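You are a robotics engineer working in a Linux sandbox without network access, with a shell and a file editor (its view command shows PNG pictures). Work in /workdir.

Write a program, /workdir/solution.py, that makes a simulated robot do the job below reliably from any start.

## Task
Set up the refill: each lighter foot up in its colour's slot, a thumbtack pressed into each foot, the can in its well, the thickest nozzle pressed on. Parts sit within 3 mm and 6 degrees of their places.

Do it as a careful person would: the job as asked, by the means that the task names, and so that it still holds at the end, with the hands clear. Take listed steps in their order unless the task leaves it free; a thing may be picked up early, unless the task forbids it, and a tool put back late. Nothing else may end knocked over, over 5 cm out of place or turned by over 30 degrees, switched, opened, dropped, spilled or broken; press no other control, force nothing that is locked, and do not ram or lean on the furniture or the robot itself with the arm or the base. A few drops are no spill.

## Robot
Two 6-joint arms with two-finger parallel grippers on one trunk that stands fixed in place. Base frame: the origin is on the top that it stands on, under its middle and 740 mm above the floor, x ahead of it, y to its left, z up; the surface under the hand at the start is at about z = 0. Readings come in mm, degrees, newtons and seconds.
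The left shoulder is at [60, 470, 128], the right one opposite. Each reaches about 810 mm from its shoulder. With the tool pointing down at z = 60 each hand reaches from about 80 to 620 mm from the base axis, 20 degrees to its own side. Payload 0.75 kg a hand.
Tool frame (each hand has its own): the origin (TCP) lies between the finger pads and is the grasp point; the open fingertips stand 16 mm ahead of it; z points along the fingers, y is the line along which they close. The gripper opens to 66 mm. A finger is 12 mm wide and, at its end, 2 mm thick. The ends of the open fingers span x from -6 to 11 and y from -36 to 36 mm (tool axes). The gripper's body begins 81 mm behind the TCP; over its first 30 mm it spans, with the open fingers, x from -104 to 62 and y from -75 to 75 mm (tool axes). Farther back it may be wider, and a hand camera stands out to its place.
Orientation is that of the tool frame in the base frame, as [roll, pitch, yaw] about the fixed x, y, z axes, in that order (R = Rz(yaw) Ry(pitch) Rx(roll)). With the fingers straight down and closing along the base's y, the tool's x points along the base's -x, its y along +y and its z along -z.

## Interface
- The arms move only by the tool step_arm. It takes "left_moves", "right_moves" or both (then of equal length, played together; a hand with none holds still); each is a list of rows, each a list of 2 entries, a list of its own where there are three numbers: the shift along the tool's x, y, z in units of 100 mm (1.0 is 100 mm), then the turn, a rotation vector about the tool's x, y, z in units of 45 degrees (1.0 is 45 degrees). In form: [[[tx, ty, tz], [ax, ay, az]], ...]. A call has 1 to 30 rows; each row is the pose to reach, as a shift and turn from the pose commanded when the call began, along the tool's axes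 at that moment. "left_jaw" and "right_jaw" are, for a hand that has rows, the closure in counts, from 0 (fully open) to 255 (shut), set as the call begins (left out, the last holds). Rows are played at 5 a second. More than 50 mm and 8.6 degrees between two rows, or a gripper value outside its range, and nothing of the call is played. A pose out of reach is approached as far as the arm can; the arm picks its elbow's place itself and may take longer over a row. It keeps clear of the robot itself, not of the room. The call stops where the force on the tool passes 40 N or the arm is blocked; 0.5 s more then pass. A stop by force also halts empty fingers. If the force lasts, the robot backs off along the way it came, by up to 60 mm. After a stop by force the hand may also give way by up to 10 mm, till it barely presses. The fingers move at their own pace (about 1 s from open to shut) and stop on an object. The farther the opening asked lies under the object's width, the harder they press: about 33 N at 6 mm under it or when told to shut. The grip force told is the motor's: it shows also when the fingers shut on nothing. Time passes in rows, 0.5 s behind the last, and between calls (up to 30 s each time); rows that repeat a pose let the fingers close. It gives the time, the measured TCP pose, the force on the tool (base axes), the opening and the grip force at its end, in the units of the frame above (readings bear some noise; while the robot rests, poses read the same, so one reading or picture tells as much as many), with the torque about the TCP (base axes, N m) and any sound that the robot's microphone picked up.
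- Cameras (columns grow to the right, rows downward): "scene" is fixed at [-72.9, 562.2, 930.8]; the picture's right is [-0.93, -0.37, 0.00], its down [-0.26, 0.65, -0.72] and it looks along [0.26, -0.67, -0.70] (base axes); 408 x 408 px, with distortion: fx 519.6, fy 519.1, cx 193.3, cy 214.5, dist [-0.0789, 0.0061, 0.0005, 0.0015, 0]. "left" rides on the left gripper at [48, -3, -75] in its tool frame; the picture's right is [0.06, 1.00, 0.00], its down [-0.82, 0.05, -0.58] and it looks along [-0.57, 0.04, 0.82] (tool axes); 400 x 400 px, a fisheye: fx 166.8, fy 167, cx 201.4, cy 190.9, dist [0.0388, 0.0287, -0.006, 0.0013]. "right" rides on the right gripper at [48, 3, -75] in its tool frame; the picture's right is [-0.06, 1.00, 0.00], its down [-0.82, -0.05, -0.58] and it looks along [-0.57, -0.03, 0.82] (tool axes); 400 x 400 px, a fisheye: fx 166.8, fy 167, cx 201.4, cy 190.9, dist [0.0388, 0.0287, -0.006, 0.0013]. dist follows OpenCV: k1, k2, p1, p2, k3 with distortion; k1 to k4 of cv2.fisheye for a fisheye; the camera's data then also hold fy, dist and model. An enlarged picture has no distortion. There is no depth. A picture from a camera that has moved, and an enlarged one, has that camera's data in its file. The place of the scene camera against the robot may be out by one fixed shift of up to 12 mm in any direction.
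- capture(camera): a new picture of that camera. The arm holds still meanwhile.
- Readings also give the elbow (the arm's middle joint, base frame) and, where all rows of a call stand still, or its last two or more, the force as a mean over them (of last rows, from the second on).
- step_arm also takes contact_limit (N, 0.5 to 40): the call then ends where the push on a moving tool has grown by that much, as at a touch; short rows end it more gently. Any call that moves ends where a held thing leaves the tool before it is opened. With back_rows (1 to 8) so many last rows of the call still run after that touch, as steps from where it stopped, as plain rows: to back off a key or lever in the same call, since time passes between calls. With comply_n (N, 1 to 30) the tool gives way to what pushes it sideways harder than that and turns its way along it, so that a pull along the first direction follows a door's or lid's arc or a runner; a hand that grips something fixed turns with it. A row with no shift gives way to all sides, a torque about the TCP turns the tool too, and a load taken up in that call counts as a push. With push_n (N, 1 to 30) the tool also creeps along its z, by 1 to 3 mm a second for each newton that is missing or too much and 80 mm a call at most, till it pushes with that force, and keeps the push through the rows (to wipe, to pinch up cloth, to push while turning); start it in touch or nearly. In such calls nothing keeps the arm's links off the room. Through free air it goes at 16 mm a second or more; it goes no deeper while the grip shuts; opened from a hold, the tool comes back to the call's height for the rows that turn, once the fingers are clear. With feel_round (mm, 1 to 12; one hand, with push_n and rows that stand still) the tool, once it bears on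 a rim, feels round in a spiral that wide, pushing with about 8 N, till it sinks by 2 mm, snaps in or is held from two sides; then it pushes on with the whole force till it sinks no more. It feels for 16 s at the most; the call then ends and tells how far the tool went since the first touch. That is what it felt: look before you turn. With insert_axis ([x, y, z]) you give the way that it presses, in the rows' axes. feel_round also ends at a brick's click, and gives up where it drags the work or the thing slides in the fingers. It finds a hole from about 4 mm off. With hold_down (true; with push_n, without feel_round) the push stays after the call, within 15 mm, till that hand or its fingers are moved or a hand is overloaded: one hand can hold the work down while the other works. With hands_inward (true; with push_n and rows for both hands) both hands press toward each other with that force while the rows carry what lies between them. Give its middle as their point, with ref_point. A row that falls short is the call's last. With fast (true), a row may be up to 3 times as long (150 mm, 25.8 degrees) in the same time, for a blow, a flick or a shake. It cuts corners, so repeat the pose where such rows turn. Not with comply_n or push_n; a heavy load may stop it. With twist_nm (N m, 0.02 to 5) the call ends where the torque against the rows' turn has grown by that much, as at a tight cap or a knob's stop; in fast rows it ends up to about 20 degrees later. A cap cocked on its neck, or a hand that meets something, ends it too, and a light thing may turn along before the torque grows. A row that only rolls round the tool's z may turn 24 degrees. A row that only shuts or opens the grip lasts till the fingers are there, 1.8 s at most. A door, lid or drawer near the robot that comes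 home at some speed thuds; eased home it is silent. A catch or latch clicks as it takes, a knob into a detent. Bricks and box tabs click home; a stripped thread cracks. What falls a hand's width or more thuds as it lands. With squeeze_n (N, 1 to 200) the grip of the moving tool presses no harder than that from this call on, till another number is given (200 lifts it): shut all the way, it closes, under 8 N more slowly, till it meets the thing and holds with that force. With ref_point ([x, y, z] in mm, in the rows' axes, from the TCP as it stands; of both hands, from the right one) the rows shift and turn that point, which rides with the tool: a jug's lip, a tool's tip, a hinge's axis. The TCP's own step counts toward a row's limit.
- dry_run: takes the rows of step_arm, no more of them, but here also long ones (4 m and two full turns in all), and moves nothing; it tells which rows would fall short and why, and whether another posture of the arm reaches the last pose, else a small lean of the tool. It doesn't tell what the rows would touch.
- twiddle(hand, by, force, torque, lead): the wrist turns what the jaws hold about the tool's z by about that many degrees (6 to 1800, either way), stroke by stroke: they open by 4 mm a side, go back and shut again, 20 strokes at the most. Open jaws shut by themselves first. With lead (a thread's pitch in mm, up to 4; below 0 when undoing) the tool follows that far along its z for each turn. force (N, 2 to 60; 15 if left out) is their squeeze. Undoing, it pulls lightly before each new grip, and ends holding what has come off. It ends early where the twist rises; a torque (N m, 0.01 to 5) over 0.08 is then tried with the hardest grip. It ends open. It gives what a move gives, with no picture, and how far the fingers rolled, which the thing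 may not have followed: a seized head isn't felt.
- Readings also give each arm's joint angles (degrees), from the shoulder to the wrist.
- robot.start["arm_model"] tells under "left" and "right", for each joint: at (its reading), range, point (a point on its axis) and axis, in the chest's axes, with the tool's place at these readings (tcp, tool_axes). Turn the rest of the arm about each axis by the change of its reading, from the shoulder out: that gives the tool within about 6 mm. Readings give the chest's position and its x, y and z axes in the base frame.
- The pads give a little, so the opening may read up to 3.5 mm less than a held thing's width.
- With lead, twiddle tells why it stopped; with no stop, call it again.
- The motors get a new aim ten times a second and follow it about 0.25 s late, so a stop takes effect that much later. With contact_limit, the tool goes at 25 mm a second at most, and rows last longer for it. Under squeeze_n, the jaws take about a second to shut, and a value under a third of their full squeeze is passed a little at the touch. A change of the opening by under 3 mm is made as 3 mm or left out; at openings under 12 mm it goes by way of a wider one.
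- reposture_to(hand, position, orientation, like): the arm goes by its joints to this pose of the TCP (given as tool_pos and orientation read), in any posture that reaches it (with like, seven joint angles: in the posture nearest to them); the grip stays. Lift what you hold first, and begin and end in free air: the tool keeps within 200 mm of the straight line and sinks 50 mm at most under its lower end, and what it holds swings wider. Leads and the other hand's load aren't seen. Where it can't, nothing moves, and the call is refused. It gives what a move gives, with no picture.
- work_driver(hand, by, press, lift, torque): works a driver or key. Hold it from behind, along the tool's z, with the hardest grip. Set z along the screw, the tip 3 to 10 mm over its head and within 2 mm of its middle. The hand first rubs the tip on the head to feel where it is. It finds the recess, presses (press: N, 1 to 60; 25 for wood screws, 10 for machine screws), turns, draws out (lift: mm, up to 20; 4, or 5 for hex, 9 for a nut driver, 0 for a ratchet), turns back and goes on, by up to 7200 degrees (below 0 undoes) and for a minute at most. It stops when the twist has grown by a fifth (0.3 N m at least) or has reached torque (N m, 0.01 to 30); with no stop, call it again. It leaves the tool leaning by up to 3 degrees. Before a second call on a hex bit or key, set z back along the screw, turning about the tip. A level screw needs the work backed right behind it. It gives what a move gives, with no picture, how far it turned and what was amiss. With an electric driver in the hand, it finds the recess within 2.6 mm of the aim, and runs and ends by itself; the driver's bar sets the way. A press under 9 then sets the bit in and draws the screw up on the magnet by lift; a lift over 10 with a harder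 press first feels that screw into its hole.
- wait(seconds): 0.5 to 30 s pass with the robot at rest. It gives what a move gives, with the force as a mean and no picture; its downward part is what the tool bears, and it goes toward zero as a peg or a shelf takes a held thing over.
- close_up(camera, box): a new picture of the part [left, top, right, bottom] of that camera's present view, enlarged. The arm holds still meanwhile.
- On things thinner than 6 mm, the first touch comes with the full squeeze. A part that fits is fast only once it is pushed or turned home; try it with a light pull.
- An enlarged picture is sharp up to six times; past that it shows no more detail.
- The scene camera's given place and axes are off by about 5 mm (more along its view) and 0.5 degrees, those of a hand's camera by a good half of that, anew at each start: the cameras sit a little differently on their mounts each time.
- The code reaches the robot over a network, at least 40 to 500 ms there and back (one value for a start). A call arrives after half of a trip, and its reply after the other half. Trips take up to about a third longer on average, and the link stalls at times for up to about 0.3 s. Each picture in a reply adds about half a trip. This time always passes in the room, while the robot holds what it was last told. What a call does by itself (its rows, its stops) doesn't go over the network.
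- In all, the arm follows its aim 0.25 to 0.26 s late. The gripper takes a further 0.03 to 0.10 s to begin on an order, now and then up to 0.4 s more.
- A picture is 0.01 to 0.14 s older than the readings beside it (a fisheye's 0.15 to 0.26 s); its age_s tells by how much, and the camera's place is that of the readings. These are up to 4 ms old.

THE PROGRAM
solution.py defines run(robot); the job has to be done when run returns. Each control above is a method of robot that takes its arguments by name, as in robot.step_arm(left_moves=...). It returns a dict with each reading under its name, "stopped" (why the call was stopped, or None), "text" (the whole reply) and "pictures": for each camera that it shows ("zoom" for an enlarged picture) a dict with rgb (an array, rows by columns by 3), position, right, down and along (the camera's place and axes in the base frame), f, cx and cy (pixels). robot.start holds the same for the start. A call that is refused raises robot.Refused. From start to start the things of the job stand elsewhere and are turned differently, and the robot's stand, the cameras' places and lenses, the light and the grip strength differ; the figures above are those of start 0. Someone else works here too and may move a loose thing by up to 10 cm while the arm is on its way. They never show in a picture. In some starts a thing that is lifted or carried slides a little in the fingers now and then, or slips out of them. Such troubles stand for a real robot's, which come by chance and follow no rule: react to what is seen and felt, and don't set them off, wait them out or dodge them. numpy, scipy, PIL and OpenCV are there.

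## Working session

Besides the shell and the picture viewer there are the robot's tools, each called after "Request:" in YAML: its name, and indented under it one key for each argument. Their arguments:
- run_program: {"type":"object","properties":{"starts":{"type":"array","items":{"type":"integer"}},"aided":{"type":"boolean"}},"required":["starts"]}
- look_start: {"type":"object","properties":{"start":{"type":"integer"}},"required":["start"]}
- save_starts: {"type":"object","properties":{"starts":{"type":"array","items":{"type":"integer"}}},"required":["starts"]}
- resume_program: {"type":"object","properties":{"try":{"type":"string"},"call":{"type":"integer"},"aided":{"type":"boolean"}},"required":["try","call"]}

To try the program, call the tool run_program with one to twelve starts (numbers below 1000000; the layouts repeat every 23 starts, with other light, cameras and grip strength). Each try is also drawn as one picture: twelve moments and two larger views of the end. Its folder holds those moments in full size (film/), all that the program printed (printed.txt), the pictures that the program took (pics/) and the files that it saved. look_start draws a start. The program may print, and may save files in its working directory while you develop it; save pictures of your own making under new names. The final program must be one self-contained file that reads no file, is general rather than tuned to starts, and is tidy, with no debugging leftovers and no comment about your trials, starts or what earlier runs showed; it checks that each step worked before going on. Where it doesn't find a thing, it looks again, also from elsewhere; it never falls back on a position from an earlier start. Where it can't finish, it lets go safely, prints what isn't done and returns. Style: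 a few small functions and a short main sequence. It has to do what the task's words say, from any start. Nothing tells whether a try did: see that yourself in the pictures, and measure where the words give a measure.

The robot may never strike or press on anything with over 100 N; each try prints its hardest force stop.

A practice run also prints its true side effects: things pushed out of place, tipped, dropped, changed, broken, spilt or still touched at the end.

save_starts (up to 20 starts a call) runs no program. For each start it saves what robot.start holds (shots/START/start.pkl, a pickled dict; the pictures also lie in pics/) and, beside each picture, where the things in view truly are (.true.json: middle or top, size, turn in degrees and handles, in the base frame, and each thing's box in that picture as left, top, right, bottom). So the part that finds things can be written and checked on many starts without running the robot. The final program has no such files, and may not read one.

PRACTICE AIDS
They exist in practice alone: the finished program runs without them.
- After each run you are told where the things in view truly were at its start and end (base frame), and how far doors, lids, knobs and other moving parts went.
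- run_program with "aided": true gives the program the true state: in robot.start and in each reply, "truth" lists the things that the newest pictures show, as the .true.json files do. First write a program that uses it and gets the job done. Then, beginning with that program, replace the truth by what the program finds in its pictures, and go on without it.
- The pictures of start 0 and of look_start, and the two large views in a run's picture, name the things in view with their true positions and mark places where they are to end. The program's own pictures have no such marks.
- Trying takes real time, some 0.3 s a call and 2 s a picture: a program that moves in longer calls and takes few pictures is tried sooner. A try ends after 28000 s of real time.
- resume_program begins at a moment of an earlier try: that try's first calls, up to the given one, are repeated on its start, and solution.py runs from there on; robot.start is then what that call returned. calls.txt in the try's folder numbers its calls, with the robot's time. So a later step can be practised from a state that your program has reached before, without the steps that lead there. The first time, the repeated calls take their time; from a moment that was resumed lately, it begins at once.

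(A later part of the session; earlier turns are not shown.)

```bash
cd /workdir && cat src/e_shape.py src/f_room.py src/g_find.py
```

```text
# ---------------------------------------------------------------- shapes, and fitting them to pictures
# A shape is a list of convex pieces. A part's z points up once it is in its place.

def turned(*pieces, flat=1.0):
    """A solid of revolution from pieces of (height, radius), flattened along x."""
    angles = np.linspace(0, 2 * np.pi, 32, endpoint=False)
    return [np.concatenate([np.c_[flat * r * np.cos(angles), r * np.sin(angles), np.full(32, z)] for z, r in piece])
            for piece in pieces]


def block(low, high):
    return np.array(list(itertools.product(*zip(low, high))), float)


LIGHTER = turned([(0, 12.0), (-1, 12.4), (-70, 12.4)], flat=0.555)
TACK = turned([(0, 4.45), (0.8, 4.45), (2.3, 3.6), (3.7, 2.3)], [(3.7, 2.3), (9.8, 2)],
              [(9.8, 2), (10.4, 3), (11.4, 3.65), (12.1, 3.65), (12.9, 3.2), (13.1, 1.5)])
PIN = turned([(0, 0.55), (-7.6, 0.55), (-9, 0.05)])
NOZZLE = turned([(0, 3.7), (0.6, 3.8), (3.2, 3.65), (4.6, 2.65)], [(4.6, 2.65), (10.8, 2.55), (13, 1.7)])
CAN = turned([(-125.3, 19.3), (-12.6, 19.3)])
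CAN_TOP = turned([(-12.6, 19.6), (-9.5, 19.6)], [(-9.5, 17.5), (-2.3, 12.5)], [(-2.3, 13.55), (0, 13.55)], [(0, 1.4), (12.1, 1.4)])
ON_TABLE = (10, 10, 0, 0, 0, 30)  # the spread of a thing that can only slide and turn on its support


def silhouette(view, frame, shape, bare=()):
    """Pairs of points close together on the shape's outline, as far as the view shows it beside the bare pieces."""
    hulls = [piece[cv2.convexHull(view.pixels(carry(frame, piece)).astype(np.float32), returnPoints=False)[:, 0]] for piece in shape]
    pairs = np.concatenate([polygon_edges(hull, np.ptp(hull, axis=0).max() / 30) for hull in hulls])
    inner = cv2.erode(view.painted([carry(frame, piece) for piece in shape]).astype(np.uint8), np.ones((5, 5))) > 0
    return view.shown(frame, pairs, inner | view.painted([carry(frame, piece) for piece in bare], 1))


def fit_masks(views, masks, kind, frame, spread):
    """Moves the outline of the kind's coloured part onto the masks' outlines."""
    fields = {view: np.subtract(*(cv2.distanceTransform(side.astype(np.uint8), cv2.DIST_L2, 5).clip(0, 400) for side in (~mask, mask)))
              for view, mask in zip(views, masks)}

    def match(view, at, _):
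        return (silhouette(view, at, kind.shape, kind.bare)[:, 0],
                lambda pixels: map_coordinates(fields[view], pixels.T[::-1], float, 1, "nearest") / 8)
    return fit_pose(views, frame, spread, match, (15, 6, 2.2, 1.1))[0]


def agreement(views, masks, kind, frame):
    """How well the kind's coloured part in this frame agrees with the masks (0 to 1)."""
    shared, joint = 0, 1
    pieces, bare = ([carry(frame, piece) for piece in shape] for shape in (kind.shape, kind.bare))
    for view, mask in zip(views, masks):
        inside, near, shown = view.painted(pieces), view.painted(pieces, 12), ~(view.hidden() | view.painted(bare))
        shared += np.sum(inside & mask & shown)
        joint += np.sum((inside | mask & near) & shown)
    return shared / joint


def fit_silhouette(views, kind, frame, spread, reaches):
    """Moves the kind's outline onto the edges in the views."""
    return fit_edges(views, frame, spread, lambda view, at: silhouette(view, at, kind.shape + kind.bare), reaches)[0]


def find_pin(front, side, frame):
    """Slides a thumbtack along the front view's ray till its pin lies on a thin streak in the side view."""
    ray = frame[:3, 3] - front.camera[:3, 3]
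    shifts = np.arange(-6, 6, 0.15)[:, None] * ray / length(ray)
    pins = carry(frame, np.linspace(-7.5, -3, 14)[:, None] * UP) + shifts[:, None]
    left, middle, right = (side.sample(side.pixels(pins + across * side.camera[:3, 0])) for across in (-1, 0, 1))
    streak = np.percentile(np.sqrt(((middle - left) * (middle - right)).sum(-1).clip(0)), 35, axis=1)
    return moved(frame, shifts[np.argmax(gaussian_filter1d(streak, 2))]) if streak.max() > 10 else frame


def mask_of(view, colour):
    """Where the view shows the colour, without specks and without the holes that highlights and labels leave."""
    if colour == "black":
        value = cv2.GaussianBlur((view.rgb / view.grey).max(2), (0, 0), 0.8)
        around = cv2.morphologyEx(value, cv2.MORPH_CLOSE, np.ones((max(21, int(10 / view.scale) | 1),) * 2))
        mask = value < np.clip(0.45 * around, 0.24, 0.45)
    else:
        mask = coloured(view, colour)
    mask = cv2.morphologyEx((mask & ~view.hidden()).astype(np.uint8), cv2.MORPH_OPEN, np.ones((3, 3)))
    if colour == "blue" and mask.any():
        cv2.fillConvexPoly(mask, cv2.convexHull(cv2.findNonZero(mask)), 1)
    return binary_fill_holes(mask)


def lying(place, heading, dip=0):
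    """A part on its side, with its lower end toward the heading and raised by dip."""
    return pose(place, heading * UP) @ pose(turn=-(90 + dip) * Y) @ pose(turn=180 * UP)


def can_edges(view, frame):
    """The rims and the stem of the can's top, as far as they face this view."""
    front = bearing(carry(inverse(frame), view.camera[:3, 3]))
    rims = []
    for radius, z, span in ((19.6, -9.5, 90), (17.5, -9.5, 90), (19.6, -12.6, 55), (13.55, 0, 175),
                            (10.9, 0, 175), (13.55, -2.3, 55), (4.85, 0, 100), (1.4, 12.1, 160)):
        angles = np.radians(front + np.linspace(-span, span, 8 + int(radius * span / 90)))[:, None] + [0, 0.01]
        rims.append(np.stack([radius * np.cos(angles), radius * np.sin(angles), np.full(angles.shape, z)], -1))
    sides = [carry(pose(turn=front * UP), polygon_edges([(0, y, 1.7), (0, y, 10.7)], 1.2, False)) for y in (1.4, -1.4)]
    return view.shown(frame, np.concatenate(rims + sides))


def fit_can(views, frame, spread):
    """Searches round the frame for the can's top, each view at its own best height.
    Gives its pose and the share of its rims that is on an edge."""
    shifts = np.stack(np.meshgrid(*(np.arange(-2 * reach, 2 * reach + 0.5) for reach in spread[:3]), indexing="ij"), -1)
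    strengths = [edge_strength(view, carry(frame, can_edges(view, frame)) + shifts[..., None, None, :]) - 0.02 * length(shifts)
                 for view in views]
    best = np.unravel_index(np.argmax(sum(strength.max(2) for strength in strengths)), shifts.shape[:2])
    found = [shifts[best][np.argmax(strength[best])] for strength in strengths]
    views[-1].camera = moved(views[-1].camera, found[0] - found[-1])
    return fit_edges(views, moved(frame, found[0]), (*spread[:3], 0, 0, 0), can_edges, (5, 3, 2, 2))[::2]


# ---------------------------------------------------------------- room to move

class Box:
    """An obstacle: a box in a frame, with rounded edges."""

    def __init__(self, low, high, frame=np.eye(4), rounding=0):
        self.corners, self.rounding = carry(frame, block(low, high)), rounding
        self.into = inverse(frame @ pose(np.add(low, high) / 2))
        self.half = np.subtract(high, low) / 2 - rounding

    def distance(self, points):
        beyond = np.abs(carry(self.into, points)) - self.half
        return length(np.maximum(beyond, 0)) + np.minimum(beyond.max(-1), 0) - self.rounding


TABLE = Box((-900, -900, -99), (900, 900, -5))
RACK = [Box((-36, -115, -20), (36, 115, RACK_TOP)), Box((-125, -125, -20), (-95, 125, 14)),
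        Box((-10, -134, -20), (10, 134, 2))]  # the block, the strip for the nozzles, the brackets
OTHER_NOZZLES = Box((-115, -110, 0), (-105, -20, 28))
NEXT_BENCH = [Box((-250, 395, -20), (400, 900, 175)), Box((140, 270, -20), (400, 900, 270))]
ANYWHERE = Box((-330, -400, -20), (140, 330, 145))  # where the can may stand while it hasn't been found
OPEN_AIR = {"right": (-90, -60, 220), "left": (-90, 260, 220)}
GRIPPER_BODY = [block((-40, -76, -105), (30, 76, -75)), block((30, -22, -97), (62, 22, -73)),
                block((-104, -25, -120), (-40, 25, -88)), block((-118, -25, -140), (-40, 25, -120)),
                block((-38, -38, -240), (38, 38, -105))]


def post(frame, radius, height):
    """An eight-sided post."""
    return [Box((-radius, -0.42 * radius, -20), (radius, 0.42 * radius, height), frame @ pose(turn=turn * UP))
            for turn in (0, 45, 90, 135)]


def fingers(opening):
    """The two fingers in the tool frame."""
    finger = np.array([(x, y, z) for z, xs, ys in ((16.7, (-1.2, 8.9), (0, 1.4)), (-25, (-21, 20), (3.8, 23)),
                                                   (-50, (-28, 28), (6, 28))) for x in xs for y in ys])
    return [(finger + opening / 2 * Y) * [1, side, 1] for side in (1, -1)]


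def skin(pieces, shares=(0, 0.05, 0.12, 0.22, 0.35, 0.5, 0.67, 0.84, 1)):
    """Points along the lines between each piece's corners."""
    lines = np.array([pair for piece in pieces for pair in itertools.combinations(piece, 2)])
    return np.concatenate([lines[:, 0] + share * (lines[:, 1] - lines[:, 0]) for share in shares])


def gripper(opening):
    tips = [finger[first:first + 8] for finger in fingers(opening) for first in (0, 4)]
    return np.unique(skin(tips + GRIPPER_BODY).round(1), axis=0)


def room(tool, points, obstacles):
    """The room that points of the tool frame have, less a margin that grows with the distance from the fingertips."""
    margins = 0.08 * length(points - [4, 0, 12])
    points = carry(tool, points)
    return min((box.distance(points) - margins).min() for box in obstacles)


def in_sight(eye, point, obstacles):
    return min(box.distance(np.linspace(eye, point, 60)[:-2]).min() for box in obstacles) > 0


def best_floor(hand, goal, obstacles, points):
    """The lowest height at which the hand can cross to the goal with ease, and the room that it then has."""
    rooms = {}
    for floor in range(70, 340, 30):
        path = hand.route(goal, floor)
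        rooms[floor] = min(room(tool, points, obstacles) for tool in path[::2] + path[-1:])
        if rooms[floor] > 15:
            break
    return max(rooms.items(), key=lambda item: item[1])


def travel(hand, goal, obstacles, points):
    """Goes up, across and down to the goal. Where there is no room to turn on the way, it turns in the open."""
    stops = [goal]
    if best_floor(hand, goal, obstacles, points)[1] < min(8, room(goal, points, obstacles) - 1):
        detour = [moved(tool, OPEN_AIR[hand.side] - tool[:3, 3]) for tool in (hand.where(), goal)]
        stops = [stop for stop in detour if hand.solve(stop) is not None] + stops
    for stop in stops:
        floor, spare = best_floor(hand, stop, obstacles, points)
        if spare < -3:
            raise Trouble(f"the {hand.side} hand has no free way to {stop[:3, 3].round()}")
        if hand.where()[2, 3] < floor:
            hand.move(raised(hand.where(), floor))
        hand.follow(hand.route(stop, floor))
    hand.move(goal)


def viewpoint(hand, point, distance, obstacles, slant):
    """A free pose from which the hand's camera sees the point, about so many degrees from straight above."""
    here, points = hand.where(), gripper(66)
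    goals = [hand.facing(point, distance, tool_pose(point, heading, lean, roll)) for heading in range(0, 360, 30)
             for lean in (0, 12, 25, 40) for roll in (0, 90, 180, 270) if lean or not roll]

    def cost(goal):
        return abs(np.degrees(np.arccos(-goal[2, :3] @ SIGHT)) - slant) + 0.1 * length(gap(here, goal)[3:])
    for goal in sorted(goals, key=cost):
        if (in_sight(carry(goal, hand.mount[:3, 3]), point, obstacles) and room(goal, points, obstacles) > 15
                and hand.reaches(goal)):
            return goal
    return None


# ---------------------------------------------------------------- the parts, and finding them in a picture

class Kind(NamedTuple):
    name: str
    shape: list  # its coloured part
    bare: list  # its other pieces
    ends: tuple  # lowest and highest z of all of it
    half: tuple  # half its size along x and y
    rest: tuple  # lying: the height of its origin, and how far its lower end is raised (degrees)
    metal: tuple  # the z range of its metal end
    leans: tuple  # how far the tool leans to pick it up standing, the best first
    grip: float  # the z at which it is gripped
    widths: tuple  # what the opening reads when it is held
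    entry: float  # how deep it goes into its place
    leeway: float  # how exactly it has to be aimed
    swivel: float  # how far it may turn in the fingers
    near: float  # the distance for a close look


LIGHTERS = Kind("lighter", LIGHTER, [], (-81, 0), (6.9, 12.4), (6.9, 0), (-80, -72), (), -16, (20, 27), 30, 0.9, 12, 190)
TACKS = Kind("thumbtack", TACK, PIN, (-9, 13.1), (4.5, 4.5), (4.45, 4), (), (), 7.5, (2.5, 9.5), 9, 0.6, 12, 150)
NOZZLES = Kind("nozzle", NOZZLE, [], (0, 13), (3.8, 3.8), (3.8, 11), (), (0, 15, 30, 42), 11.5, (2, 8), 6, 0.4, 0.2, 150)
CANS = Kind("can", CAN, CAN_TOP, (-127.3, 12.1), (19.6, 19.6), (19.6, 0), (-5, 10), (0, 20), -26, (34, 41), 30, 0.8, 12, 260)


class Part:
    """A part that belongs at a place in the frame of its base: another part, or else the rack."""

    def __init__(self, kind, colour, place, base=None):
        self.kind, self.colour, self.place, self.base = kind, colour, place, base
        self.frame, self.hints, self.seated, self.done = None, [], False, False

    @property
    def name(self):
        return f"{self.colour} {self.kind.name}" + (f" on the {self.base.name}" if self.base else "")

    def goal(self):
        return pose(carry(self.base.frame, self.place) if self.base else self.place)

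    def middle(self, frame=None):
        return carry(self.frame if frame is None else frame, np.mean(self.kind.ends) * UP)

    def box(self, frame=None, grow=0):
        half, (low, high) = np.add(self.kind.half, grow), self.kind.ends
        return Box((*-half, low - grow), (*half, high + grow), self.frame if frame is None else frame, 0.5 * half[0])


def standing(frame):
    return frame[2, 2] > 0.7


def in_well(point):
    return length(point[:2] - WELL) < 23


def level_under(view, pixel):
    """The height of the surface that the view shows at the pixel."""
    if in_well(view.on_level(pixel, RACK_TOP)):
        return RACK_FLOOR
    for box in RACK:
        top = box.corners[:, 2].max()
        if box.distance(view.on_level(pixel, top + 4) - 5 * UP) < 0:
            return top
    return 0


def metal_end(view, kind, frame):
    """How busy the picture is where the part's metal end would be."""
    grid = np.array([(kind.half[0] * np.sign(frame[2, 0]) / 2, y, z)
                     for y in np.linspace(-0.8, 0.8, 12) * kind.half[1] for z in np.linspace(*kind.metal, 6)])
    return length(np.diff(view.sample(view.pixels(carry(frame, grid))).reshape(12, 6, 3), axis=0)).mean()


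def fit_patch(view, mask, kind, frame, spread=ON_TABLE):
    frame = fit_masks([view], [mask], kind, frame, spread)
    return frame, agreement([view], [mask], kind, frame)


def fit_outline(view, mask, kind, pixels):
    """The pose in which a part of that kind best explains a patch of the mask, with its score."""
    level, (height, dip) = level_under(view, pixels.mean(0)), kind.rest
    outline = view.on_level(pixels, level + height)
    centre, along = outline.mean(0), np.linalg.svd(outline - outline.mean(0), full_matrices=False)[2][0]
    middle = np.mean([extreme(np.vstack(kind.shape)[:, 2]) for extreme in (min, max)])
    guesses = [lying(centre, bearing(way), dip) @ pose(-middle * UP) for way in (along, -along)]
    fits = [fit_patch(view, mask, kind, moved(guess, (level + height - guess[2, 3]) * UP)) for guess in guesses]
    fits = [max(fits, key=lambda fit: metal_end(view, kind, fit[0]) if kind.metal else fit[1])]
    if kind.leans:
        above = middle - kind.ends[0]
        guess = pose(view.on_level(pixels.mean(0), level + above) - middle * UP)
        fits.append(fit_patch(view, mask, kind, guess, (above, above, 0, 0, 0, 0)))
    return max(fits, key=lambda fit: fit[1])


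def spot(view, part):
    """Poses, each with its score, in which the view may show the part."""
    kind, mask = part.kind, mask_of(view, part.colour)
    if kind is CANS:
        return [fit_outline(view, mask, kind, np.argwhere(mask)[:, ::-1])] if mask.sum() > 200 else []
    area = np.ptp(np.vstack(kind.shape)[:, 2]) * 2 * kind.half[1]
    return [fit_outline(view, mask, kind, view.pixels(outline)) for outline in blobs(view, mask, kind.half[0], 0.15 * area, 2.5 * area)]


def leaflet_box(frame, half_width):
    """The leaflet, which leans back from its lower edge at the frame."""
    return Box((0, -half_width, 0), (120, half_width, 300), frame @ pose(turn=27 * Y))


def find_leaflet(views):
    """The leaflet's lower edge is the long straight step from the table up to its brighter paper."""
    xs, ys = np.arange(45, 260, 2.0), np.arange(-420, 360, 10.0)
    points = np.stack(np.meshgrid(xs, ys, [0], indexing="ij"), -1)[:, :, 0]
    total, count = np.zeros((2, *points.shape[:2]))
    for view in views:
        hidden = cv2.remap(view.painted(view.covers, 10).astype(np.uint8), view.pixels(points).astype(np.float32), None, 0)
        seen = view.holds(points, 6) & (hidden == 0)
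        far, near = (view.sample(view.pixels(points + 3 * side * X)).mean(-1) + 1 for side in (1, -1))
        total += seen * np.clip(np.log(far / near), -0.3, 0.3)
        count += seen
    steps, edges = total / np.maximum(count, 1), []
    for x, turn in itertools.product(xs, range(-25, 26)):
        line = x - ys * np.tan(np.radians(turn))
        sums = np.convolve(map_coordinates(steps, [(line - xs[0]) / 2, range(len(ys))], order=1), np.ones(42), "same")
        edges.append((sums.max(), line[sums.argmax()], ys[sums.argmax()] - 5, turn))
    strength, x, y, turn = max(edges)
    return leaflet_box(pose((x - 2, y, 0), turn * UP), 222) if strength > 4 else None


def find_clutter(views, known):
    """Boxes round the wooden things that don't belong to the job."""
    boxes = []
    for view in views:
        for outline in blobs(view, mask_of(view, "wood") & ~view.painted([box.corners for box in known], 6), 12, 2100, 20000):
            middle, size, turn = cv2.minAreaRect(outline[:, :2].astype(np.float32))
            half = np.divide(size, 2)
            boxes.append(Box((*-half, -20), (*half, 38), pose((*middle, 0), turn * UP)))
    return boxes
```

```bash
cd /workdir && cat src/h_bench.py src/i_grasp.py
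```

```text
# ---------------------------------------------------------------- the bench, and what lies where on it

STATIONS = [(x, y, 45) for row, y in enumerate((-250, -90, 70, 230)) for x in (55, -95, -245)[::(-1) ** row]]
SURVEYS = [((0, 0, 0), 0), ((-50, 60, 0), 15), ((40, -60, 0), 30)]  # shift of the stations, slant of the looks
SLOTS = Box((-10, -30, 0), (22, 110, 60))


class Bench:
    """The two hands, the parts of the job and all else that is in their way."""

    def __init__(self, robot):
        self.right, self.left = Hand(robot, "right"), Hand(robot, "left")
        self.lighters = [Part(LIGHTERS, colour, (SLOT_X, y, RACK_FLOOR + 81)) for colour, y in zip(COLOURS, SLOT_YS)]
        self.tacks = [Part(TACKS, "green", (0, 0, 0), lighter) for lighter in self.lighters]
        self.can = Part(CANS, "blue", (*WELL, RACK_FLOOR + 127.3))
        self.nozzle = Part(NOZZLES, "black", (0, 0, 6.7), self.can)
        self.parts = [*self.lighters, *self.tacks, self.can, self.nozzle]
        self.furniture, self.leaflet = [OTHER_NOZZLES, *NEXT_BENCH], None
        self.missed = []  # tool poses in which a grasp has failed

    def obstacles(self, *but):
        return [TABLE, *RACK, *self.furniture, self.leaflet or leaflet_box(pose(60 * X), 260),
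                *(part.box() for part in self.parts if part.frame is not None and part not in but)]

    def go(self, hand, goal):
        """Brings the hand, and the part that it may hold, to the goal."""
        part, points = hand.part, gripper(hand.read("width"))
        if part:
            points = np.r_[points, skin([part.box(hand.held).corners])]
        travel(hand, goal, self.obstacles(part) + [ANYWHERE] * (self.can.frame is None), points)
        hand.resting = False

    def rest(self, hand):
        if not hand.resting:
            self.go(hand, hand.base @ hand.home)
            hand.resting = True

    def use(self, hand):
        """Takes the other hand out of this one's way."""
        self.rest(self.left if hand is self.right else self.right)

    def look(self, point, distance, radius, slant=0):
        """A picture of the point by the handier hand; None if neither gets there."""
        for hand in (self.right, self.left)[::1 if point[1] < 170 else -1]:
            goal = viewpoint(hand, point, distance, self.obstacles(), slant)
            if goal is not None:
                self.use(hand)
                hand.jaws(66)
                self.go(hand, goal)
                hand.wait(1)
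                return hand.look(point, radius)
        return None

    def sightings(self, part, views):
        """Where the views may show the part, each pose with its score, the likeliest first."""
        others = [other for other in self.parts if other.frame is not None and other is not part]
        for view in views:
            view.covers += [self.leaflet.corners] + [other.box(grow=3).corners for other in others if other.seated]
        taken = [*self.furniture[1:], *(other.box(grow=4 if other.kind is not part.kind else 0) for other in others)]
        taken += [SLOTS] * (part.kind is NOZZLES)
        fits = [fit for view in views for fit in spot(view, part)
                if all(box.distance(part.middle(fit[0])) > 0 for box in taken)]
        return sorted(fits, key=lambda fit: -fit[1])


def survey(bench, shift, slant):
    """Looks over the whole bench and notes for each loose part where it may be."""
    loose = [part for part in (bench.can, *bench.lighters, *bench.tacks, bench.nozzle) if not part.seated]
    for part in loose:
        part.frame = None
    views = [view for view in (bench.look(np.add(station, shift), 270, 130, slant) for station in STATIONS) if view]
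    if bench.leaflet is None:
        bench.leaflet = find_leaflet(views) or leaflet_box(pose(120 * X), 260)
        bench.furniture += find_clutter(views, (bench.leaflet, *RACK))
        for lighter, colour in zip(bench.lighters, slot_colours(views)):
            lighter.colour = colour
    for part in loose:
        part.hints = []
        for frame, score in bench.sightings(part, views):
            if (score > 0.4 or part.kind is CANS) and all(length(part.middle(frame) - part.middle(h)) > 15 for h in part.hints):
                part.hints.append(frame)
        if part.kind is CANS:
            confirm(bench, part)
        elif part.hints:
            part.frame = part.hints[0]


def refit(views, part, frame, spread):
    """The part's pose near the frame, and how well it is seen."""
    kind = part.kind
    if kind is CANS and standing(frame):
        frame, share = fit_can(views, frame, spread)
        if spread[4] > 1:
            frame = fit_edges(views, frame, spread, lambda view, at: np.r_[can_edges(view, at), silhouette(view, at, CAN, CAN_TOP)], (10, 8, 6, 4, 3))[0]
        return frame, share + 0.25
    masks = [mask_of(view, part.colour) for view in views]
    if kind is TACKS and len(views) == 2 and not part.seated:
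        frame = find_pin(*views, fit_masks(views[:1], masks[:1], kind, frame, np.divide(spread, 2)))
    else:
        frame = fit_masks(views, masks, kind, frame, spread)
    if len(views) == 2:
        frame = fit_silhouette(views, kind, frame, spread, (6, 4, 3, 2))
    return frame, agreement(views, masks, kind, frame)


def close_look(bench, part, frame):
    """The part as a close look at the frame shows it, with its score."""
    kind = part.kind
    view = bench.look(part.middle(frame), kind.near + 20, 30 + np.ptp(kind.ends) / 2, 35 * (kind is CANS and standing(frame)))
    return (bench.sightings(part, [view] if view else []) + [(frame, 0)])[0]


def confirm(bench, part):
    """Takes close looks at the places where the part may be, till one of them shows it."""
    while part.hints:
        hint, part.frame = part.hints.pop(0), None
        frame, score = close_look(bench, part, hint)
        if score > 0.4 and (length(part.middle(frame) - part.middle(hint)) > 25 or standing(frame) != standing(hint)):
            frame, score = close_look(bench, part, frame)
        if part.kind is CANS and score > 0.4 and standing(frame):
            view = bench.look(frame[:3, 3], 190, 45, 25)
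            frame, score = refit([view], part, frame, (10, 10, 0, 0, 0, 0)) if view else (frame, 0)
        if score > 0.66:
            part.frame, part.hints = frame, [frame]
            return True
    part.frame = None
    return False


def find(bench, part):
    for shift, slant in SURVEYS:
        if confirm(bench, part):
            return
        survey(bench, shift, slant)
    if not confirm(bench, part):
        raise Lost(f"the {part.name} is nowhere to be seen")


# ---------------------------------------------------------------- picking up and putting down

PAD = np.array([(x, 0, 16.7 - back) for back in np.arange(0, 40, 0.5)
                for x in np.linspace(-1.2 - 0.475 * back, 8.9 + 0.266 * back, 15)])
SPARE_SPOTS = np.array([(x, y, 0) for x in range(-260, 70, 20) for y in range(-280, 260, 20)], float)
WORK_ZONE = Box((-160, -140, -20), (300, 300, 300))  # what the hands need round the rack


class Grasp(NamedTuple):
    hand: Hand
    held: np.ndarray  # the part in the tool frame
    opening: float


def pinch(point, depth, heading=0, lean=0, roll=0):
    """The tool pose with the point amid the pads and their lowest corner by the depth under it."""
    pad = carry(tool_pose(point, heading, lean, roll), PAD)
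    middle = pad[np.abs(pad[:, 2] - pad[:, 2].min() - depth) < 0.6].mean(0)
    return tool_pose(2 * point - middle, heading, lean, roll)


def grasps(part, frame, hands):
    """Ways to take the part, the handiest first."""
    kind, point = part.kind, carry(frame, part.kind.grip * UP)
    if standing(frame):
        ways = [(pinch(point, 4.5, heading, lean), 2 * kind.half[1])
                for lean in kind.leans for heading in sorted(range(-180, 180, 20), key=abs)]
    else:
        level, down, middle = frame[2, 3] - kind.rest[0], bearing(-frame[:3, 2]), part.middle(frame)
        leans = [(lean, roll) for roll in (180, 0) for lean in (40, 30, 20, 10, 0)]
        ways = [(pinch(point, point[2] - level, down + turn, *lean), 2 * kind.half[1]) for turn in (0, 180) for lean in leans]
        ways += [(pinch(middle, middle[2] - level, down + turn, *lean), np.ptp(kind.ends)) for turn in (90, 270) for lean in leans]
    return [Grasp(hand, inverse(tool) @ frame, min(width + slack, 66))
            for slack in (15, 7) for hand in hands for tool, width in ways if width < 50]


def look_point(part, frame):
    return frame[:3, 3] if part.kind is CANS and standing(frame) else carry(frame, np.vstack(part.kind.shape).mean(0))


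def hover_pose(part, frame, grasp):
    """From here, turned as for the grasp, the hand takes its last look."""
    return grasp.hand.facing(look_point(part, frame), min(part.kind.near, 190), frame @ inverse(grasp.held))


def workable(part, frame, grasp, obstacles, least=1):
    """Whether the hand can look at the part in this frame and come down on it with that much room."""
    hand, points = grasp.hand, gripper(grasp.opening)
    tool, hover = frame @ inverse(grasp.held), hover_pose(part, frame, grasp)
    return (all(room(stop, points, obstacles) > least for stop in (tool, moved(tool, 20 * UP), moved(tool, 45 * UP), hover))
            and in_sight(carry(hover, hand.mount[:3, 3]), look_point(part, frame), obstacles)
            and hand.reaches(tool) and hand.reaches(hover))


def admitted(bench, frame, grasp):
    """Whether the grasp hasn't failed here before, and the robot itself has nothing against it."""
    tool = frame @ inverse(grasp.held)
    return all(length(gap(tool, missed)) > 5 for missed in bench.missed) and grasp.hand.admits(moved(tool, -6 * UP))


def seating(bench, part, held):
    """The part's goal, turned about its axis so that the right hand can bring it there; None if it can't."""
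    goals = [part.goal() @ pose(turn=turn * UP) for turn in range(0, 360, 180 if part.kind is LIGHTERS else 15)]
    tools = [goal @ inverse(held) for goal in goals]
    if tools[0][2, 0] > 0.1 or abs(tools[0][2, 1]) > 0.3:
        return None
    for tool in sorted(tools, key=lambda tool: abs(bearing(tool[:3, 2] - tool[:3, 0])))[:7]:
        if room(tool, gripper(2 * part.kind.half[1] + 15), bench.obstacles(part, part.base)) > 1 and bench.right.reaches(tool):
            return tool @ held
    return None


def final_grasp(bench, part):
    """A grasp in which the right hand can take the part straight to its place."""
    obstacles = bench.obstacles(part)
    return next((grasp for grasp in grasps(part, part.frame, [bench.right]) if workable(part, part.frame, grasp, obstacles)
                 and seating(bench, part, grasp.held) is not None and admitted(bench, part.frame, grasp)), None)


def any_grasp(bench, part, obstacles, least):
    """The steepest grasp by either hand that has that much room."""
    ways = grasps(part, part.frame, (bench.right, bench.left))
    ways.sort(key=lambda grasp: round((part.frame @ inverse(grasp.held))[2, 2], 1))
    return next((grasp for grasp in ways if workable(part, part.frame, grasp, obstacles, least) and admitted(bench, part.frame, grasp)), None)


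def spare_place(bench, part, grasp):
    """A free place to which the hand can take the part, and from which the right hand can take it on."""
    frame, obstacles = part.frame, bench.obstacles(part)
    free = np.min([box.distance(SPARE_SPOTS + 5 * UP) for box in obstacles[1:]], 0)
    if part.kind is CANS and standing(frame):
        costs = -np.minimum(free, 3 * WORK_ZONE.distance(SPARE_SPOTS))
    else:
        away = length(SPARE_SPOTS - part.middle())
        costs = np.maximum(away, 200 - 2 * away) - 20 * np.minimum(free - np.ptp(part.kind.ends) / 2 - 30, 0)
    for middle, heading in itertools.product(SPARE_SPOTS[np.argsort(costs)[:250]], (45, 0, 90, -45)):
        place = moved(frame, np.zeros(3), (heading - 45 if standing(frame) else heading - bearing(-frame[:3, 2])) * UP)
        place[:3, 3] += (middle - part.middle(place)) * [1, 1, 0]
        place[2, 3] = -part.kind.ends[0] if standing(frame) else part.kind.rest[0]
        both = [grasp, grasps(part, place, [bench.right])[0]]
        if all(workable(part, place, g, obstacles) for g in both) and all(admitted(bench, place, g) for g in both):
            return place
    raise Trouble(f"there is no free place for the {part.name}")


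def holding(hand, part):
    low, high = part.kind.widths
    return low < hand.read("width") < max(high, min(np.ptp(part.kind.ends), 25)) + 1


def last_look(bench, part, grasp):
    """Hovers over the part and finds it once more."""
    hand, kind, frame = grasp.hand, part.kind, part.frame
    hand.jaws(66)
    bench.go(hand, hover_pose(part, frame, grasp))
    hand.wait(1)
    upright_can = kind is CANS and standing(frame)
    view = hand.look(look_point(part, frame), 45 if upright_can else 12 + np.ptp(kind.ends) / 2)
    found, score = refit([view], part, frame, (10, 10, 0, 0, 0, 0) if standing(frame) else ON_TABLE)
    rival = 0 if upright_can else max([0] + [fit[1] for fit in bench.sightings(part, [view])])
    if score < max(0.65, rival - 0.04) or length(gap(frame, found)) > 15 or not workable(part, found, grasp, bench.obstacles(part), -5):
        raise Trouble(f"the {part.name} isn't as it was")
    part.frame, part.hints = found, [found]


def pick(bench, part, grasp):
    hand = grasp.hand
    bench.use(hand)
    bench.missed.append(part.frame @ inverse(grasp.held))
    last_look(bench, part, grasp)
    tool = part.frame @ inverse(grasp.held)
    hand.jaws(grasp.opening)
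    hand.move(moved(tool, 45 * UP))
    hand.move(moved(tool, 15 * UP), 0.6)
    hand.close_in(moved(tool, 4 * UP), 0.8 if grasp.opening < 30 else 1.5)
    hand.move(moved(hand.where(), (tool[2, 3] - (not standing(part.frame)) - hand.where()[2, 3]) * UP), 0.3)
    hand.grip()
    hand.part, hand.grasp = part, grasp
    hand.held = moved(grasp.held, (inverse(hand.where()) @ part.frame - grasp.held)[:3, 3] * [1, 0, 1])
    hand.move(moved(hand.where(), 45 * UP), 0.6)
    if not holding(hand, part):
        raise Trouble(f"the {part.name} isn't in the hand")
    bench.missed.pop()


def release(hand, width):
    """Opens the fingers a little and draws them back."""
    hand.ease_off()
    hand.jaws(width + 16)
    hand.part = None
    tool = hand.where()
    hand.move(moved(tool, 20 * (UP - tool[:3, 2])), 0.6)


def put_down(bench, hand):
    part, grasp = hand.part, hand.grasp
    bench.use(hand)
    place = spare_place(bench, part, grasp)
    tool = place @ inverse(grasp.held)
    bench.go(hand, moved(tool, 30 * UP))
    hand.move(moved(tool, 10 * UP), 0.6)
    hand.push(tool, 3)
    part.frame, part.hints = place, [place]
    release(hand, grasp.opening - 16)


def fetch(bench, part):
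    """Takes the part into the right hand. Where it lies awkwardly, it or its neighbour is laid elsewhere first."""
    for _ in range(4):
        find(bench, part)
        bench.use(bench.right)
        obstacles = bench.obstacles(part)
        grasp = final_grasp(bench, part)
        if grasp:
            return pick(bench, part, grasp)
        grasp = any_grasp(bench, part, obstacles, 1)
        neighbour = None if grasp else next((other for other in bench.parts if other.frame is not None and not other.seated
                                             and other is not part and any_grasp(bench, part, bench.obstacles(part, other), 1)), None)
        if neighbour:
            clear_away(bench, neighbour)
        else:
            clear_away(bench, part, False)
    raise Trouble(f"the {part.name} can't be gripped")


def clear_away(bench, part, look=True):
    if look:
        find(bench, part)
    bench.rest(bench.left)
    bench.rest(bench.right)
    grasp = next(filter(None, (any_grasp(bench, part, bench.obstacles(part), least) for least in (6, 1, -1, -3))), None)
    if grasp is None:
        raise Trouble(f"the {part.name} can't be gripped")
    pick(bench, part, grasp)
    put_down(bench, grasp.hand)
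```

```bash
cd /workdir && cat src/j_seat.py src/k_main.py ex/util.py ex/full.py build.sh lg.sh
```

```text
# ---------------------------------------------------------------- putting a part into its place

IN_RACK, ON_BASE = (2, 2, 2, 0.3, 0.3, 3), (2, 2, 3, 4, 4, 0)  # spreads of a pose


def watch(bench, part):
    """Brings the left camera to where it sees the part's place from the side."""
    hand, point = bench.left, part.goal()[:3, 3] - 27 * UP * (part.kind is CANS)
    goals = [hand.facing(point, distance, tool_pose(point, -90, 53)) for distance in range(220, 400, 30)]
    bench.go(hand, next((goal for goal in goals if hand.reaches(goal)), goals[-1]))
    hand.wait(1)
    bench.right.wait(0.5)


def measure(bench, part, frame, spread):
    """The part's pose near the frame as both hands' cameras see it; None if they don't."""
    height, radius = {"lighter": (-30, 55), "can": (-5, 30) if part.seated else (-57, 85)}.get(part.kind.name, (5, 18))
    views = [hand.look(carry(frame, height * UP), radius) for hand in (bench.right, bench.left)]
    views[1].covers += views[0].covers + [other.box(grow=1).corners for other in bench.parts
                                          if other.seated and other.frame[1, 3] > frame[1, 3] + 20]
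    for view in views if part.kind is LIGHTERS else ():
        y = part.place[1]
        view.covers.append(np.array(rectangle(PATCH_X, y, RACK_TOP, 20, 30)))
        if part.seated and view.camera[2, 2] > -0.9:
            view.covers.append(block((SLOT_X - 8, y - 14, 10), (SLOT_X + 8, y + 14, RACK_TOP + 2)))
    height = views[1].camera[2, 3]
    frame, score = refit(views, part, frame, spread)
    if score < (0.4 if part.kind is TACKS and not part.seated else 0.55):
        return None
    return moved(frame, (height - views[1].camera[2, 3]) / 2 * UP)


def aim(bench, part, goal):
    """Brings the held part just over its goal, by the cameras. Gives the goal as they see it."""
    hand, kind = bench.right, part.kind
    bench.go(hand, moved(goal, (kind.entry + 14) * UP) @ inverse(hand.held))
    watch(bench, part)
    if part.base:
        frame = measure(bench, part.base, pose(part.base.frame[:3, 3]), IN_RACK)
        if frame is None:
            raise Trouble(f"the {part.base.name} isn't in its place")
        goal = moved(goal, carry(frame, part.place) - goal[:3, 3])
    over, end = moved(goal, (kind.entry + 3) * UP), kind.ends[0] * UP
    for _ in range(4):
        frame = measure(bench, part, hand.where() @ hand.held, (3, 1.5, 3, kind.swivel / 4, kind.swivel, 0))
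        if frame is None or not holding(hand, part):
            raise Trouble(f"the {part.name} doesn't sit well in the hand")
        hand.held = inverse(hand.where()) @ frame
        if length((carry(frame, end) - carry(over, end)) * [1, 1, 0.3]) < 1.3 * kind.leeway and frame[2, 2] > 0.997:
            break
        hand.close_in(over @ inverse(hand.held), kind.leeway, carry(hand.held, end), 8)
    return goal


def insert(bench, part):
    """Lowers the held part into its place. Where it stops short, it is lifted and aimed anew."""
    hand, kind = bench.right, part.kind
    for _ in range(8):
        goal = seating(bench, part, hand.held)
        if goal is None:
            break
        tool = aim(bench, part, goal) @ inverse(hand.held)
        left = hand.push(tool, 6)
        if part.base is None and left > 6:
            left = hand.feel_in(tool, 9)
        elif kind is TACKS and 5 < left < kind.entry - 2:
            left = hand.push(tool, 8)
        if left < 0.6 * kind.entry + (kind is TACKS) and holding(hand, part):
            part.frame, part.seated = moved(goal, left * UP), True
            return release(hand, 2 * kind.half[1])
        hand.move(moved(hand.where(), 15 * UP), 0.5)
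    raise Trouble(f"the {part.name} doesn't go in")


def inspect(bench, part):
    """Looks at the seated part with both cameras. Tells whether it sits where it should."""
    hand, lighter = bench.right, part.kind is LIGHTERS
    top = part.frame[:3, 3] if lighter else look_point(part, part.frame)
    hand.jaws(66)
    for heading, lean in ((0, -11.5 if lighter else 30), (20, 10), (-20, 20)):
        if not hand.reaches(hand.facing(top, 160, tool_pose(top, heading, lean))):
            continue
        bench.go(hand, hand.facing(top, 160, tool_pose(top, heading, lean)))
        watch(bench, part)
        frame = measure(bench, part, pose(part.frame[:3, 3]), ON_BASE if part.base else IN_RACK)
        if frame is not None:
            part.frame = frame
            return length(frame[:3, 3] - part.goal()[:3, 3]) < (4 if lighter else 2.7) and frame[2, 2] > np.cos(np.radians(5))
    part.seated, part.frame = False, None
    raise Trouble(f"the {part.name} isn't in its place")


def settle(bench, part):
    """Grips the seated part from straight above, across the way it leans, which squares it, and pushes it home."""
    hand, kind, goal = bench.right, part.kind, part.goal()
    point = carry(part.frame, (-4 if kind is LIGHTERS else kind.grip) * UP)
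    point[:2] = (point[:2] + goal[:2, 3]) / 2
    leans_x = abs(part.frame[0, 2]) > abs(part.frame[1, 2]) + 0.04
    tool = pinch(point, 4.5, 90 if kind is LIGHTERS or leans_x else 0)
    bench.rest(bench.left)
    hand.jaws(2 * kind.half[0] + 16)
    bench.go(hand, moved(tool, 45 * UP))
    hand.move(moved(tool, 15 * UP), 0.6)
    hand.close_in(tool, 0.7)
    hand.grip()
    tool = moved(tool, goal[:3, 3] - [*point[:2], part.frame[2, 3]])
    hand.push(tool, 30 if part.base else 4)
    if hand.reply.get("heard"):
        part.frame = goal
    release(hand, 2 * kind.half[0])


def finish(bench, part):
    """Sees to it that the seated part is square and home. A thumbtack and the nozzle are heard to snap home."""
    inspect(bench, part)
    for attempt in range(3):
        settle(bench, part)
        part.done = inspect(bench, part) and (part.base is None or "snap" in bench.right.sounds or attempt == 2)
        if part.done:
            return
    raise Trouble(f"the {part.name} doesn't sit right")


# ---------------------------------------------------------------- the job

def prepare(bench):
    """Calibrates both arms on the rack and looks over the bench."""
    for hand in (bench.right, bench.left):
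        hand.base = bench.right.base if hand is bench.left else pose((-330, 170, 0))
        learn_arm(hand)
        hand.follow(hand.route(hand.base @ hand.home, TRAVEL_Z))


def let_go(bench):
    """Lays down what a hand still holds. A part that it has lost over its place may have gone in."""
    for hand in (bench.right, bench.left):
        hand.wait(0.5)
        part = hand.part
        if part and holding(hand, part):
            put_down(bench, hand)
        elif part:
            hand.part = None
            if length((hand.where() @ hand.held)[:2, 3] - part.goal()[:2, 3]) < 5:
                part.frame, part.seated = part.goal(), True


def install(bench, part):
    can = bench.can
    for _ in range(6):
        try:
            let_go(bench)
            if not can.seated and part is not can and (can.frame is None or WORK_ZONE.distance(can.middle()) < 0):
                clear_away(bench, can)
            if not part.seated:
                fetch(bench, part)
                bench.right.sounds = []
                insert(bench, part)
            return finish(bench, part)
        except Trouble as trouble:
            print(f"At the {part.name}: {trouble}.")
            if isinstance(trouble, Lost):
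                return


def recheck(bench, part):
    try:
        part.done = part.done and inspect(bench, part)
    except Trouble:
        part.done = False


def withdraw(bench):
    for step in (let_go, lambda b: b.rest(b.left), lambda b: b.rest(b.right)):
        try:
            step(bench)
        except Trouble as trouble:
            print(f"At the end: {trouble}.")


def job(bench):
    base = bench.right.base
    bench.furniture += post(base @ pose((60, -470, 0)), 103, 22) + post(base @ pose((60, -470, 0)), 75, 200) + post(base, 58, 900)
    survey(bench, *SURVEYS[0])
    work(bench)


def work(bench):
    for _ in range(2):
        for part in bench.parts:
            if not part.done and (part.base is None or part.base.done):
                install(bench, part)
        withdraw(bench)
        for part in bench.parts:
            recheck(bench, part)
        if all(part.done for part in bench.parts):
            break
    withdraw(bench)
    print("Not done:", [part.name for part in bench.parts if not part.done])


# ---- dev harness
import pickle,time,sys,os,traceback
np.set_printoptions(precision=1,suppress=True,linewidth=200)
LOG=open('log.txt','w');SHOTS=[];B=[None];DEPTH=[0];VIEWS=[]
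def save(name,im): cv2.imwrite(name+'.png',np.ascontiguousarray(im[:,:,::-1]))
def dump(name,obj): pickle.dump(obj,open(name+'.pkl','wb'))
def now(): return max(h.reply['time_s'] for h in (B[0].right,B[0].left))
NCALL=[0];CAP=[3200]
def log(*a): print('%4.0f #%d'%(now(),NCALL[0]),' '*DEPTH[0],*a,file=LOG,flush=True)
_print=print
def print(*a,**k):
    if k: _print(*a,**k)
    else: log('PRINT',*a)
def fr(F): return 'None' if F is None else '%s %s'%(F[:3,3],'tilt%s yaw%.0f'%(np.degrees(np.arcsin(F[:2,2].clip(-1,1))),bearing(F[:3,0])) if standing(F) else 'down%.0f'%bearing(-F[:3,2]))
def tl(T): return '%s head%.0f lean%.0f roll%s'%(T[:3,3].round(),bearing(T[:3,2]-1e-3*T[:3,0]),np.degrees(np.arccos(np.clip(-T[2,2],-1,1))),'0' if T[2,0]<0 else '180')
def txt(x):
    if isinstance(x,Part): return x.name.replace('green thumbtack on the','tack').replace(' on the blue can','')
    if isinstance(x,Hand): return x.side
    if isinstance(x,Grasp): return '<%s open%.0f>'%(x.hand.side,x.opening)
    if isinstance(x,np.ndarray): return fr(x) if x.shape==(4,4) else str(x)
    if isinstance(x,tuple): return ' '.join(map(txt,x))
    if isinstance(x,float): return '%.2f'%x
    if isinstance(x,np.bool_): return str(x)
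    return str(x) if isinstance(x,(int,str,bool)) or x is None else ''
def trace(name,after=None):
    f=globals()[name]
    def g(*a,**k):
        log(name,*[t for t in map(txt,a) if t]);DEPTH[0]+=1;t=time.process_time()
        try:
            r=f(*a,**k)
            if r is not None or after: log('=',txt(r),after(r,*a) if after else '')
            return r
        except Trouble as e:
            if not hasattr(e,'seen'): e.seen=1;log('!!',e)
            raise
        finally: DEPTH[0]-=1
    globals()[name]=g
def note(tag,v,pts=()):
    im=np.clip(v.rgb*(170./np.mean(v.grey)),0,255).astype(np.uint8).copy()
    cv2.drawContours(im,cv2.findContours(v.hidden().astype(np.uint8),0,1)[0],-1,(0,120,255),1)
    for p in (v.pixels(pts) if len(pts) else ()): cv2.circle(im,tuple((p.clip(-999,999)*16).astype(int)),14,(255,0,255),-1,16,4)
    if v.camera[2,1]>0: im=im[::-1,::-1].copy()
    cv2.putText(im,'%d %s'%(len(SHOTS),tag),(4,22),0,.75,(0,0,0),5);cv2.putText(im,'%d %s'%(len(SHOTS),tag),(4,22),0,.75,(255,255,0),2)
    SHOTS.append(im)
_refit=refit
def refit(views,part,frame,spread):
    D=[dict(v.__dict__) for v in views];F,sc=_refit(views,part,frame,spread)
    log('refit@%d'%len(SHOTS),part.kind.name[:7],fr(F),'%.2f'%sc,'moved',gap(frame,F)[:3],'dz%.1f'%(views[-1].camera[2,3]-D[-1]['camera'][2,3]))
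    VIEWS.append((len(SHOTS),D,part.kind.name,part.colour,frame,spread,F,sc))
    for v in views:
        pts=np.r_[can_edges(v,F),silhouette(v,F,CAN,CAN_TOP)][:,0] if part.kind is CANS and standing(frame) else silhouette(v,F,part.kind.shape+part.kind.bare)[:,0]
        note('%s %.2f'%(part.kind.name[:7],sc),v,carry(F,pts))
    return F,sc
_sight=Bench.sightings
def sightings(self,part,views):
    R=_sight(self,part,views)
    if len(views)==1:
        v=views[0];log('spot@%d'%len(SHOTS),[fr(F)+' %.2f'%s for F,s in R[:3]]);VIEWS.append((len(SHOTS),[dict(v.__dict__)],part.kind.name,part.colour))
        note('spot %.2f'%(R[0][1] if R else 0),v,carry(R[0][0],silhouette(v,R[0][0],part.kind.shape+part.kind.bare)[:,0]) if R else ())
    elif part.kind is NOZZLES:
        VIEWS.append((-len(SHOTS)-1,[dict(v.__dict__) for v in views],'survey'))
    return R
Bench.sightings=sightings
_adm=Hand.admits
def admits(self,goal):
    r=_adm(self,goal);NCALL[0]+=1
    if not r and NCALL[0]<1500: log('refused',self.side,tl(goal))
    return r
Hand.admits=admits
_call=Hand.call
def call(self,control,**k):
    r=_call(self,control,**k);NCALL[0]+=1
    if r['time_s']>CAP[0]: raise RuntimeError('cap')
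    if r.get('stopped') or r.get('heard'): log('**',self.side,(r.get('stopped') or '').replace('the commanded pose is now the measured one',''),r.get('heard'),self.where()[:3,3],self.read('contact_force'))
    return r
Hand.call=call
_look=Hand.look
def look(self,*a): NCALL[0]+=1;return _look(self,*a)
Hand.look=look
_ci=Hand.close_in
def close_in(self,goal,tolerance,tip=(0,0,0),tries=6):
    n=NCALL[0];_ci(self,goal,tolerance,tip,tries);log('close_in',NCALL[0]-n,carry(goal,tip)-carry(self.where(),tip),gap(self.where(),goal)[3:])
Hand.close_in=close_in
_push=Hand.push
def push(hand,tool,force):
    o=[];p=hand.play
    def play(*a,**k):
        r=p(*a,**k);g=gap(tool,hand.where());o.append('%.1f:%.0f'%(g[2],hand.read('contact_force')[2])+('(%.1f,%.1f)'%tuple(g[:2]) if len(o)<3 else ''));return r
    hand.play=play
    try: r=_push(hand,tool,force)
    finally: del hand.play
    log('push',' '.join(o),'lat',gap(tool,hand.where())[:2],'F',hand.read('contact_force'),'w',hand.read('width'));return r
Hand.push=push
_grip=Hand.grip
def grip(hand):
    o=[];p=hand.play
    def play(*a,**k):
        r=p(*a,**k);o.append('%.1f/%.0fN/%.0f'%(hand.read('width'),hand.read('gripper_force'),hand.read('contact_force')[2]));return r
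    hand.play=play
    try: _grip(hand)
    finally: del hand.play
    log('grip',*o)
Hand.grip=grip
_feel=Hand.feel_in
def feel_in(hand,tool,force):
    r=_feel(hand,tool,force);log('feel',gap(tool,hand.where()),hand.read('contact_force'));return r
Hand.feel_in=feel_in
for n in 'install','clear_away','insert','settle','inspect','spare_place','withdraw': trace(n)
trace('survey',lambda r,b,*a:'\n'+'\n'.join('       %s: %s'%(p.name,' | '.join(fr(h) for h in p.hints[:3])) for p in b.parts if not p.seated))
trace('pick',lambda r,b,p,g:'%s w%.1f'%(tl(p.frame@inverse(g.held)),g.hand.read('width')))
def dbench(robot):
    b=B[0]=Bench(robot);key='_'.join(str(x) for x in robot.start['pictures']['right']['position'])
    fs=[f'/workdir/cache/{h.side}_{key}.pkl' for h in (b.right,b.left)]
    if all(map(os.path.exists,fs)):
        for h,f in zip((b.right,b.left),fs): h.faults,h.base=pickle.load(open(f,'rb'));h.grey=table_grey(View(robot.start['pictures'][h.side],np.eye(4)))
    else:
        prepare(b)
        for h,f in zip((b.right,b.left),fs): pickle.dump((h.faults,h.base),open(f,'wb'))
    return b
def wrap(f):
    def run(robot):
        t=time.time()
        try: f(robot)
        except Exception: traceback.print_exc(file=LOG);_print(traceback.format_exc()[-300:])
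        finally:
            log('end real %.0f cpu %.0f'%(time.time()-t,time.process_time()));LOG.flush();dump('shots',[cv2.imencode('.jpg',s,[1,92])[1] for s in SHOTS]);dump('views',VIEWS)
    return run
def cached(robot,start):
    b=B[0]=Bench.__new__(Bench);S=pickle.load(open(f'/workdir/shots/{start}/start.pkl','rb'))
    class R: start=S
    b.__init__(R);key='_'.join(str(x) for x in S['pictures']['right']['position'])
    for h in (b.right,b.left):
        h.faults,h.base=pickle.load(open(f'/workdir/cache/{h.side}_{key}.pkl','rb'));h.grey=table_grey(View(S['pictures'][h.side],np.eye(4)));h.robot=robot;h.wait(.5)
    return b
# snapshots for resume_program: state at the start of each install
import copyreg
def state(b):
    P=b.parts;ix=lambda p:None if p is None else P.index(p)
    return dict(parts=[(p.frame,list(p.hints),p.seated,p.done) for p in P],boxes=[dict(x.__dict__) for x in b.furniture+[b.leaflet]],
      hands=[{k:v for k,v in h.__dict__.items() if k not in('robot','reply','part','grasp','fisheye')}|{'fisheye':{k:v for k,v in h.fisheye.items() if k!='rgb'}} for h in(b.right,b.left)])
STATES={}
_install=install
def install(b,part):
    STATES[NCALL[0]]=(b.parts.index(part),state(b));dump('states',STATES);return _install(b,part)
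def restore(robot,run,call):
    i,S=pickle.load(open(f'/workdir/runs/{run}/states.pkl','rb'))[call]
    class R: start=pickle.load(open('/workdir/shots/0/start.pkl','rb'))
    b=B[0]=Bench(R);NCALL[0]=call
    for p,d in zip(b.parts,S['parts']): p.frame,p.hints,p.seated,p.done=d
    for p,c in zip(b.lighters,COLOURS[::-1]): p.colour=c
    X_=[]
    for d in S['boxes']: x=Box.__new__(Box);x.__dict__.update(d);X_.append(x)
    b.furniture,b.leaflet=X_[:-1],X_[-1]
    for h,d in zip((b.right,b.left),S['hands']): h.__dict__.update(d);h.robot=robot;h.sounds=[]
    for h in (b.right,b.left): h.wait(.5)
    return b,i
@wrap
def run(robot): job(dbench(robot))
#!/bin/bash
# build.sh experiment.py -> solution.py = core + experiment
cd /workdir; cat src/[a-y]_*.py > core.py; cat core.py ex/util.py "$@" > solution.py
#!/bin/bash
# lg.sh start [from-regex] : compact log of the newest run of that start
f=$(ls -d /workdir/runs/*_start$1 | tail -1)/log.txt
sed -n "/${2:-survey}/,\$p" $f | sed 's/  */ /g; s/\[ /[/g; s/-0\. /0 /g; s/-0\.\]/0]/g; s/\. / /g; s/\.\]/]/g' | cut -c1-230
```

```bash
cd /workdir && ./build.sh ex/full.py && python -c "import solution"
```

```text
(no output)
```

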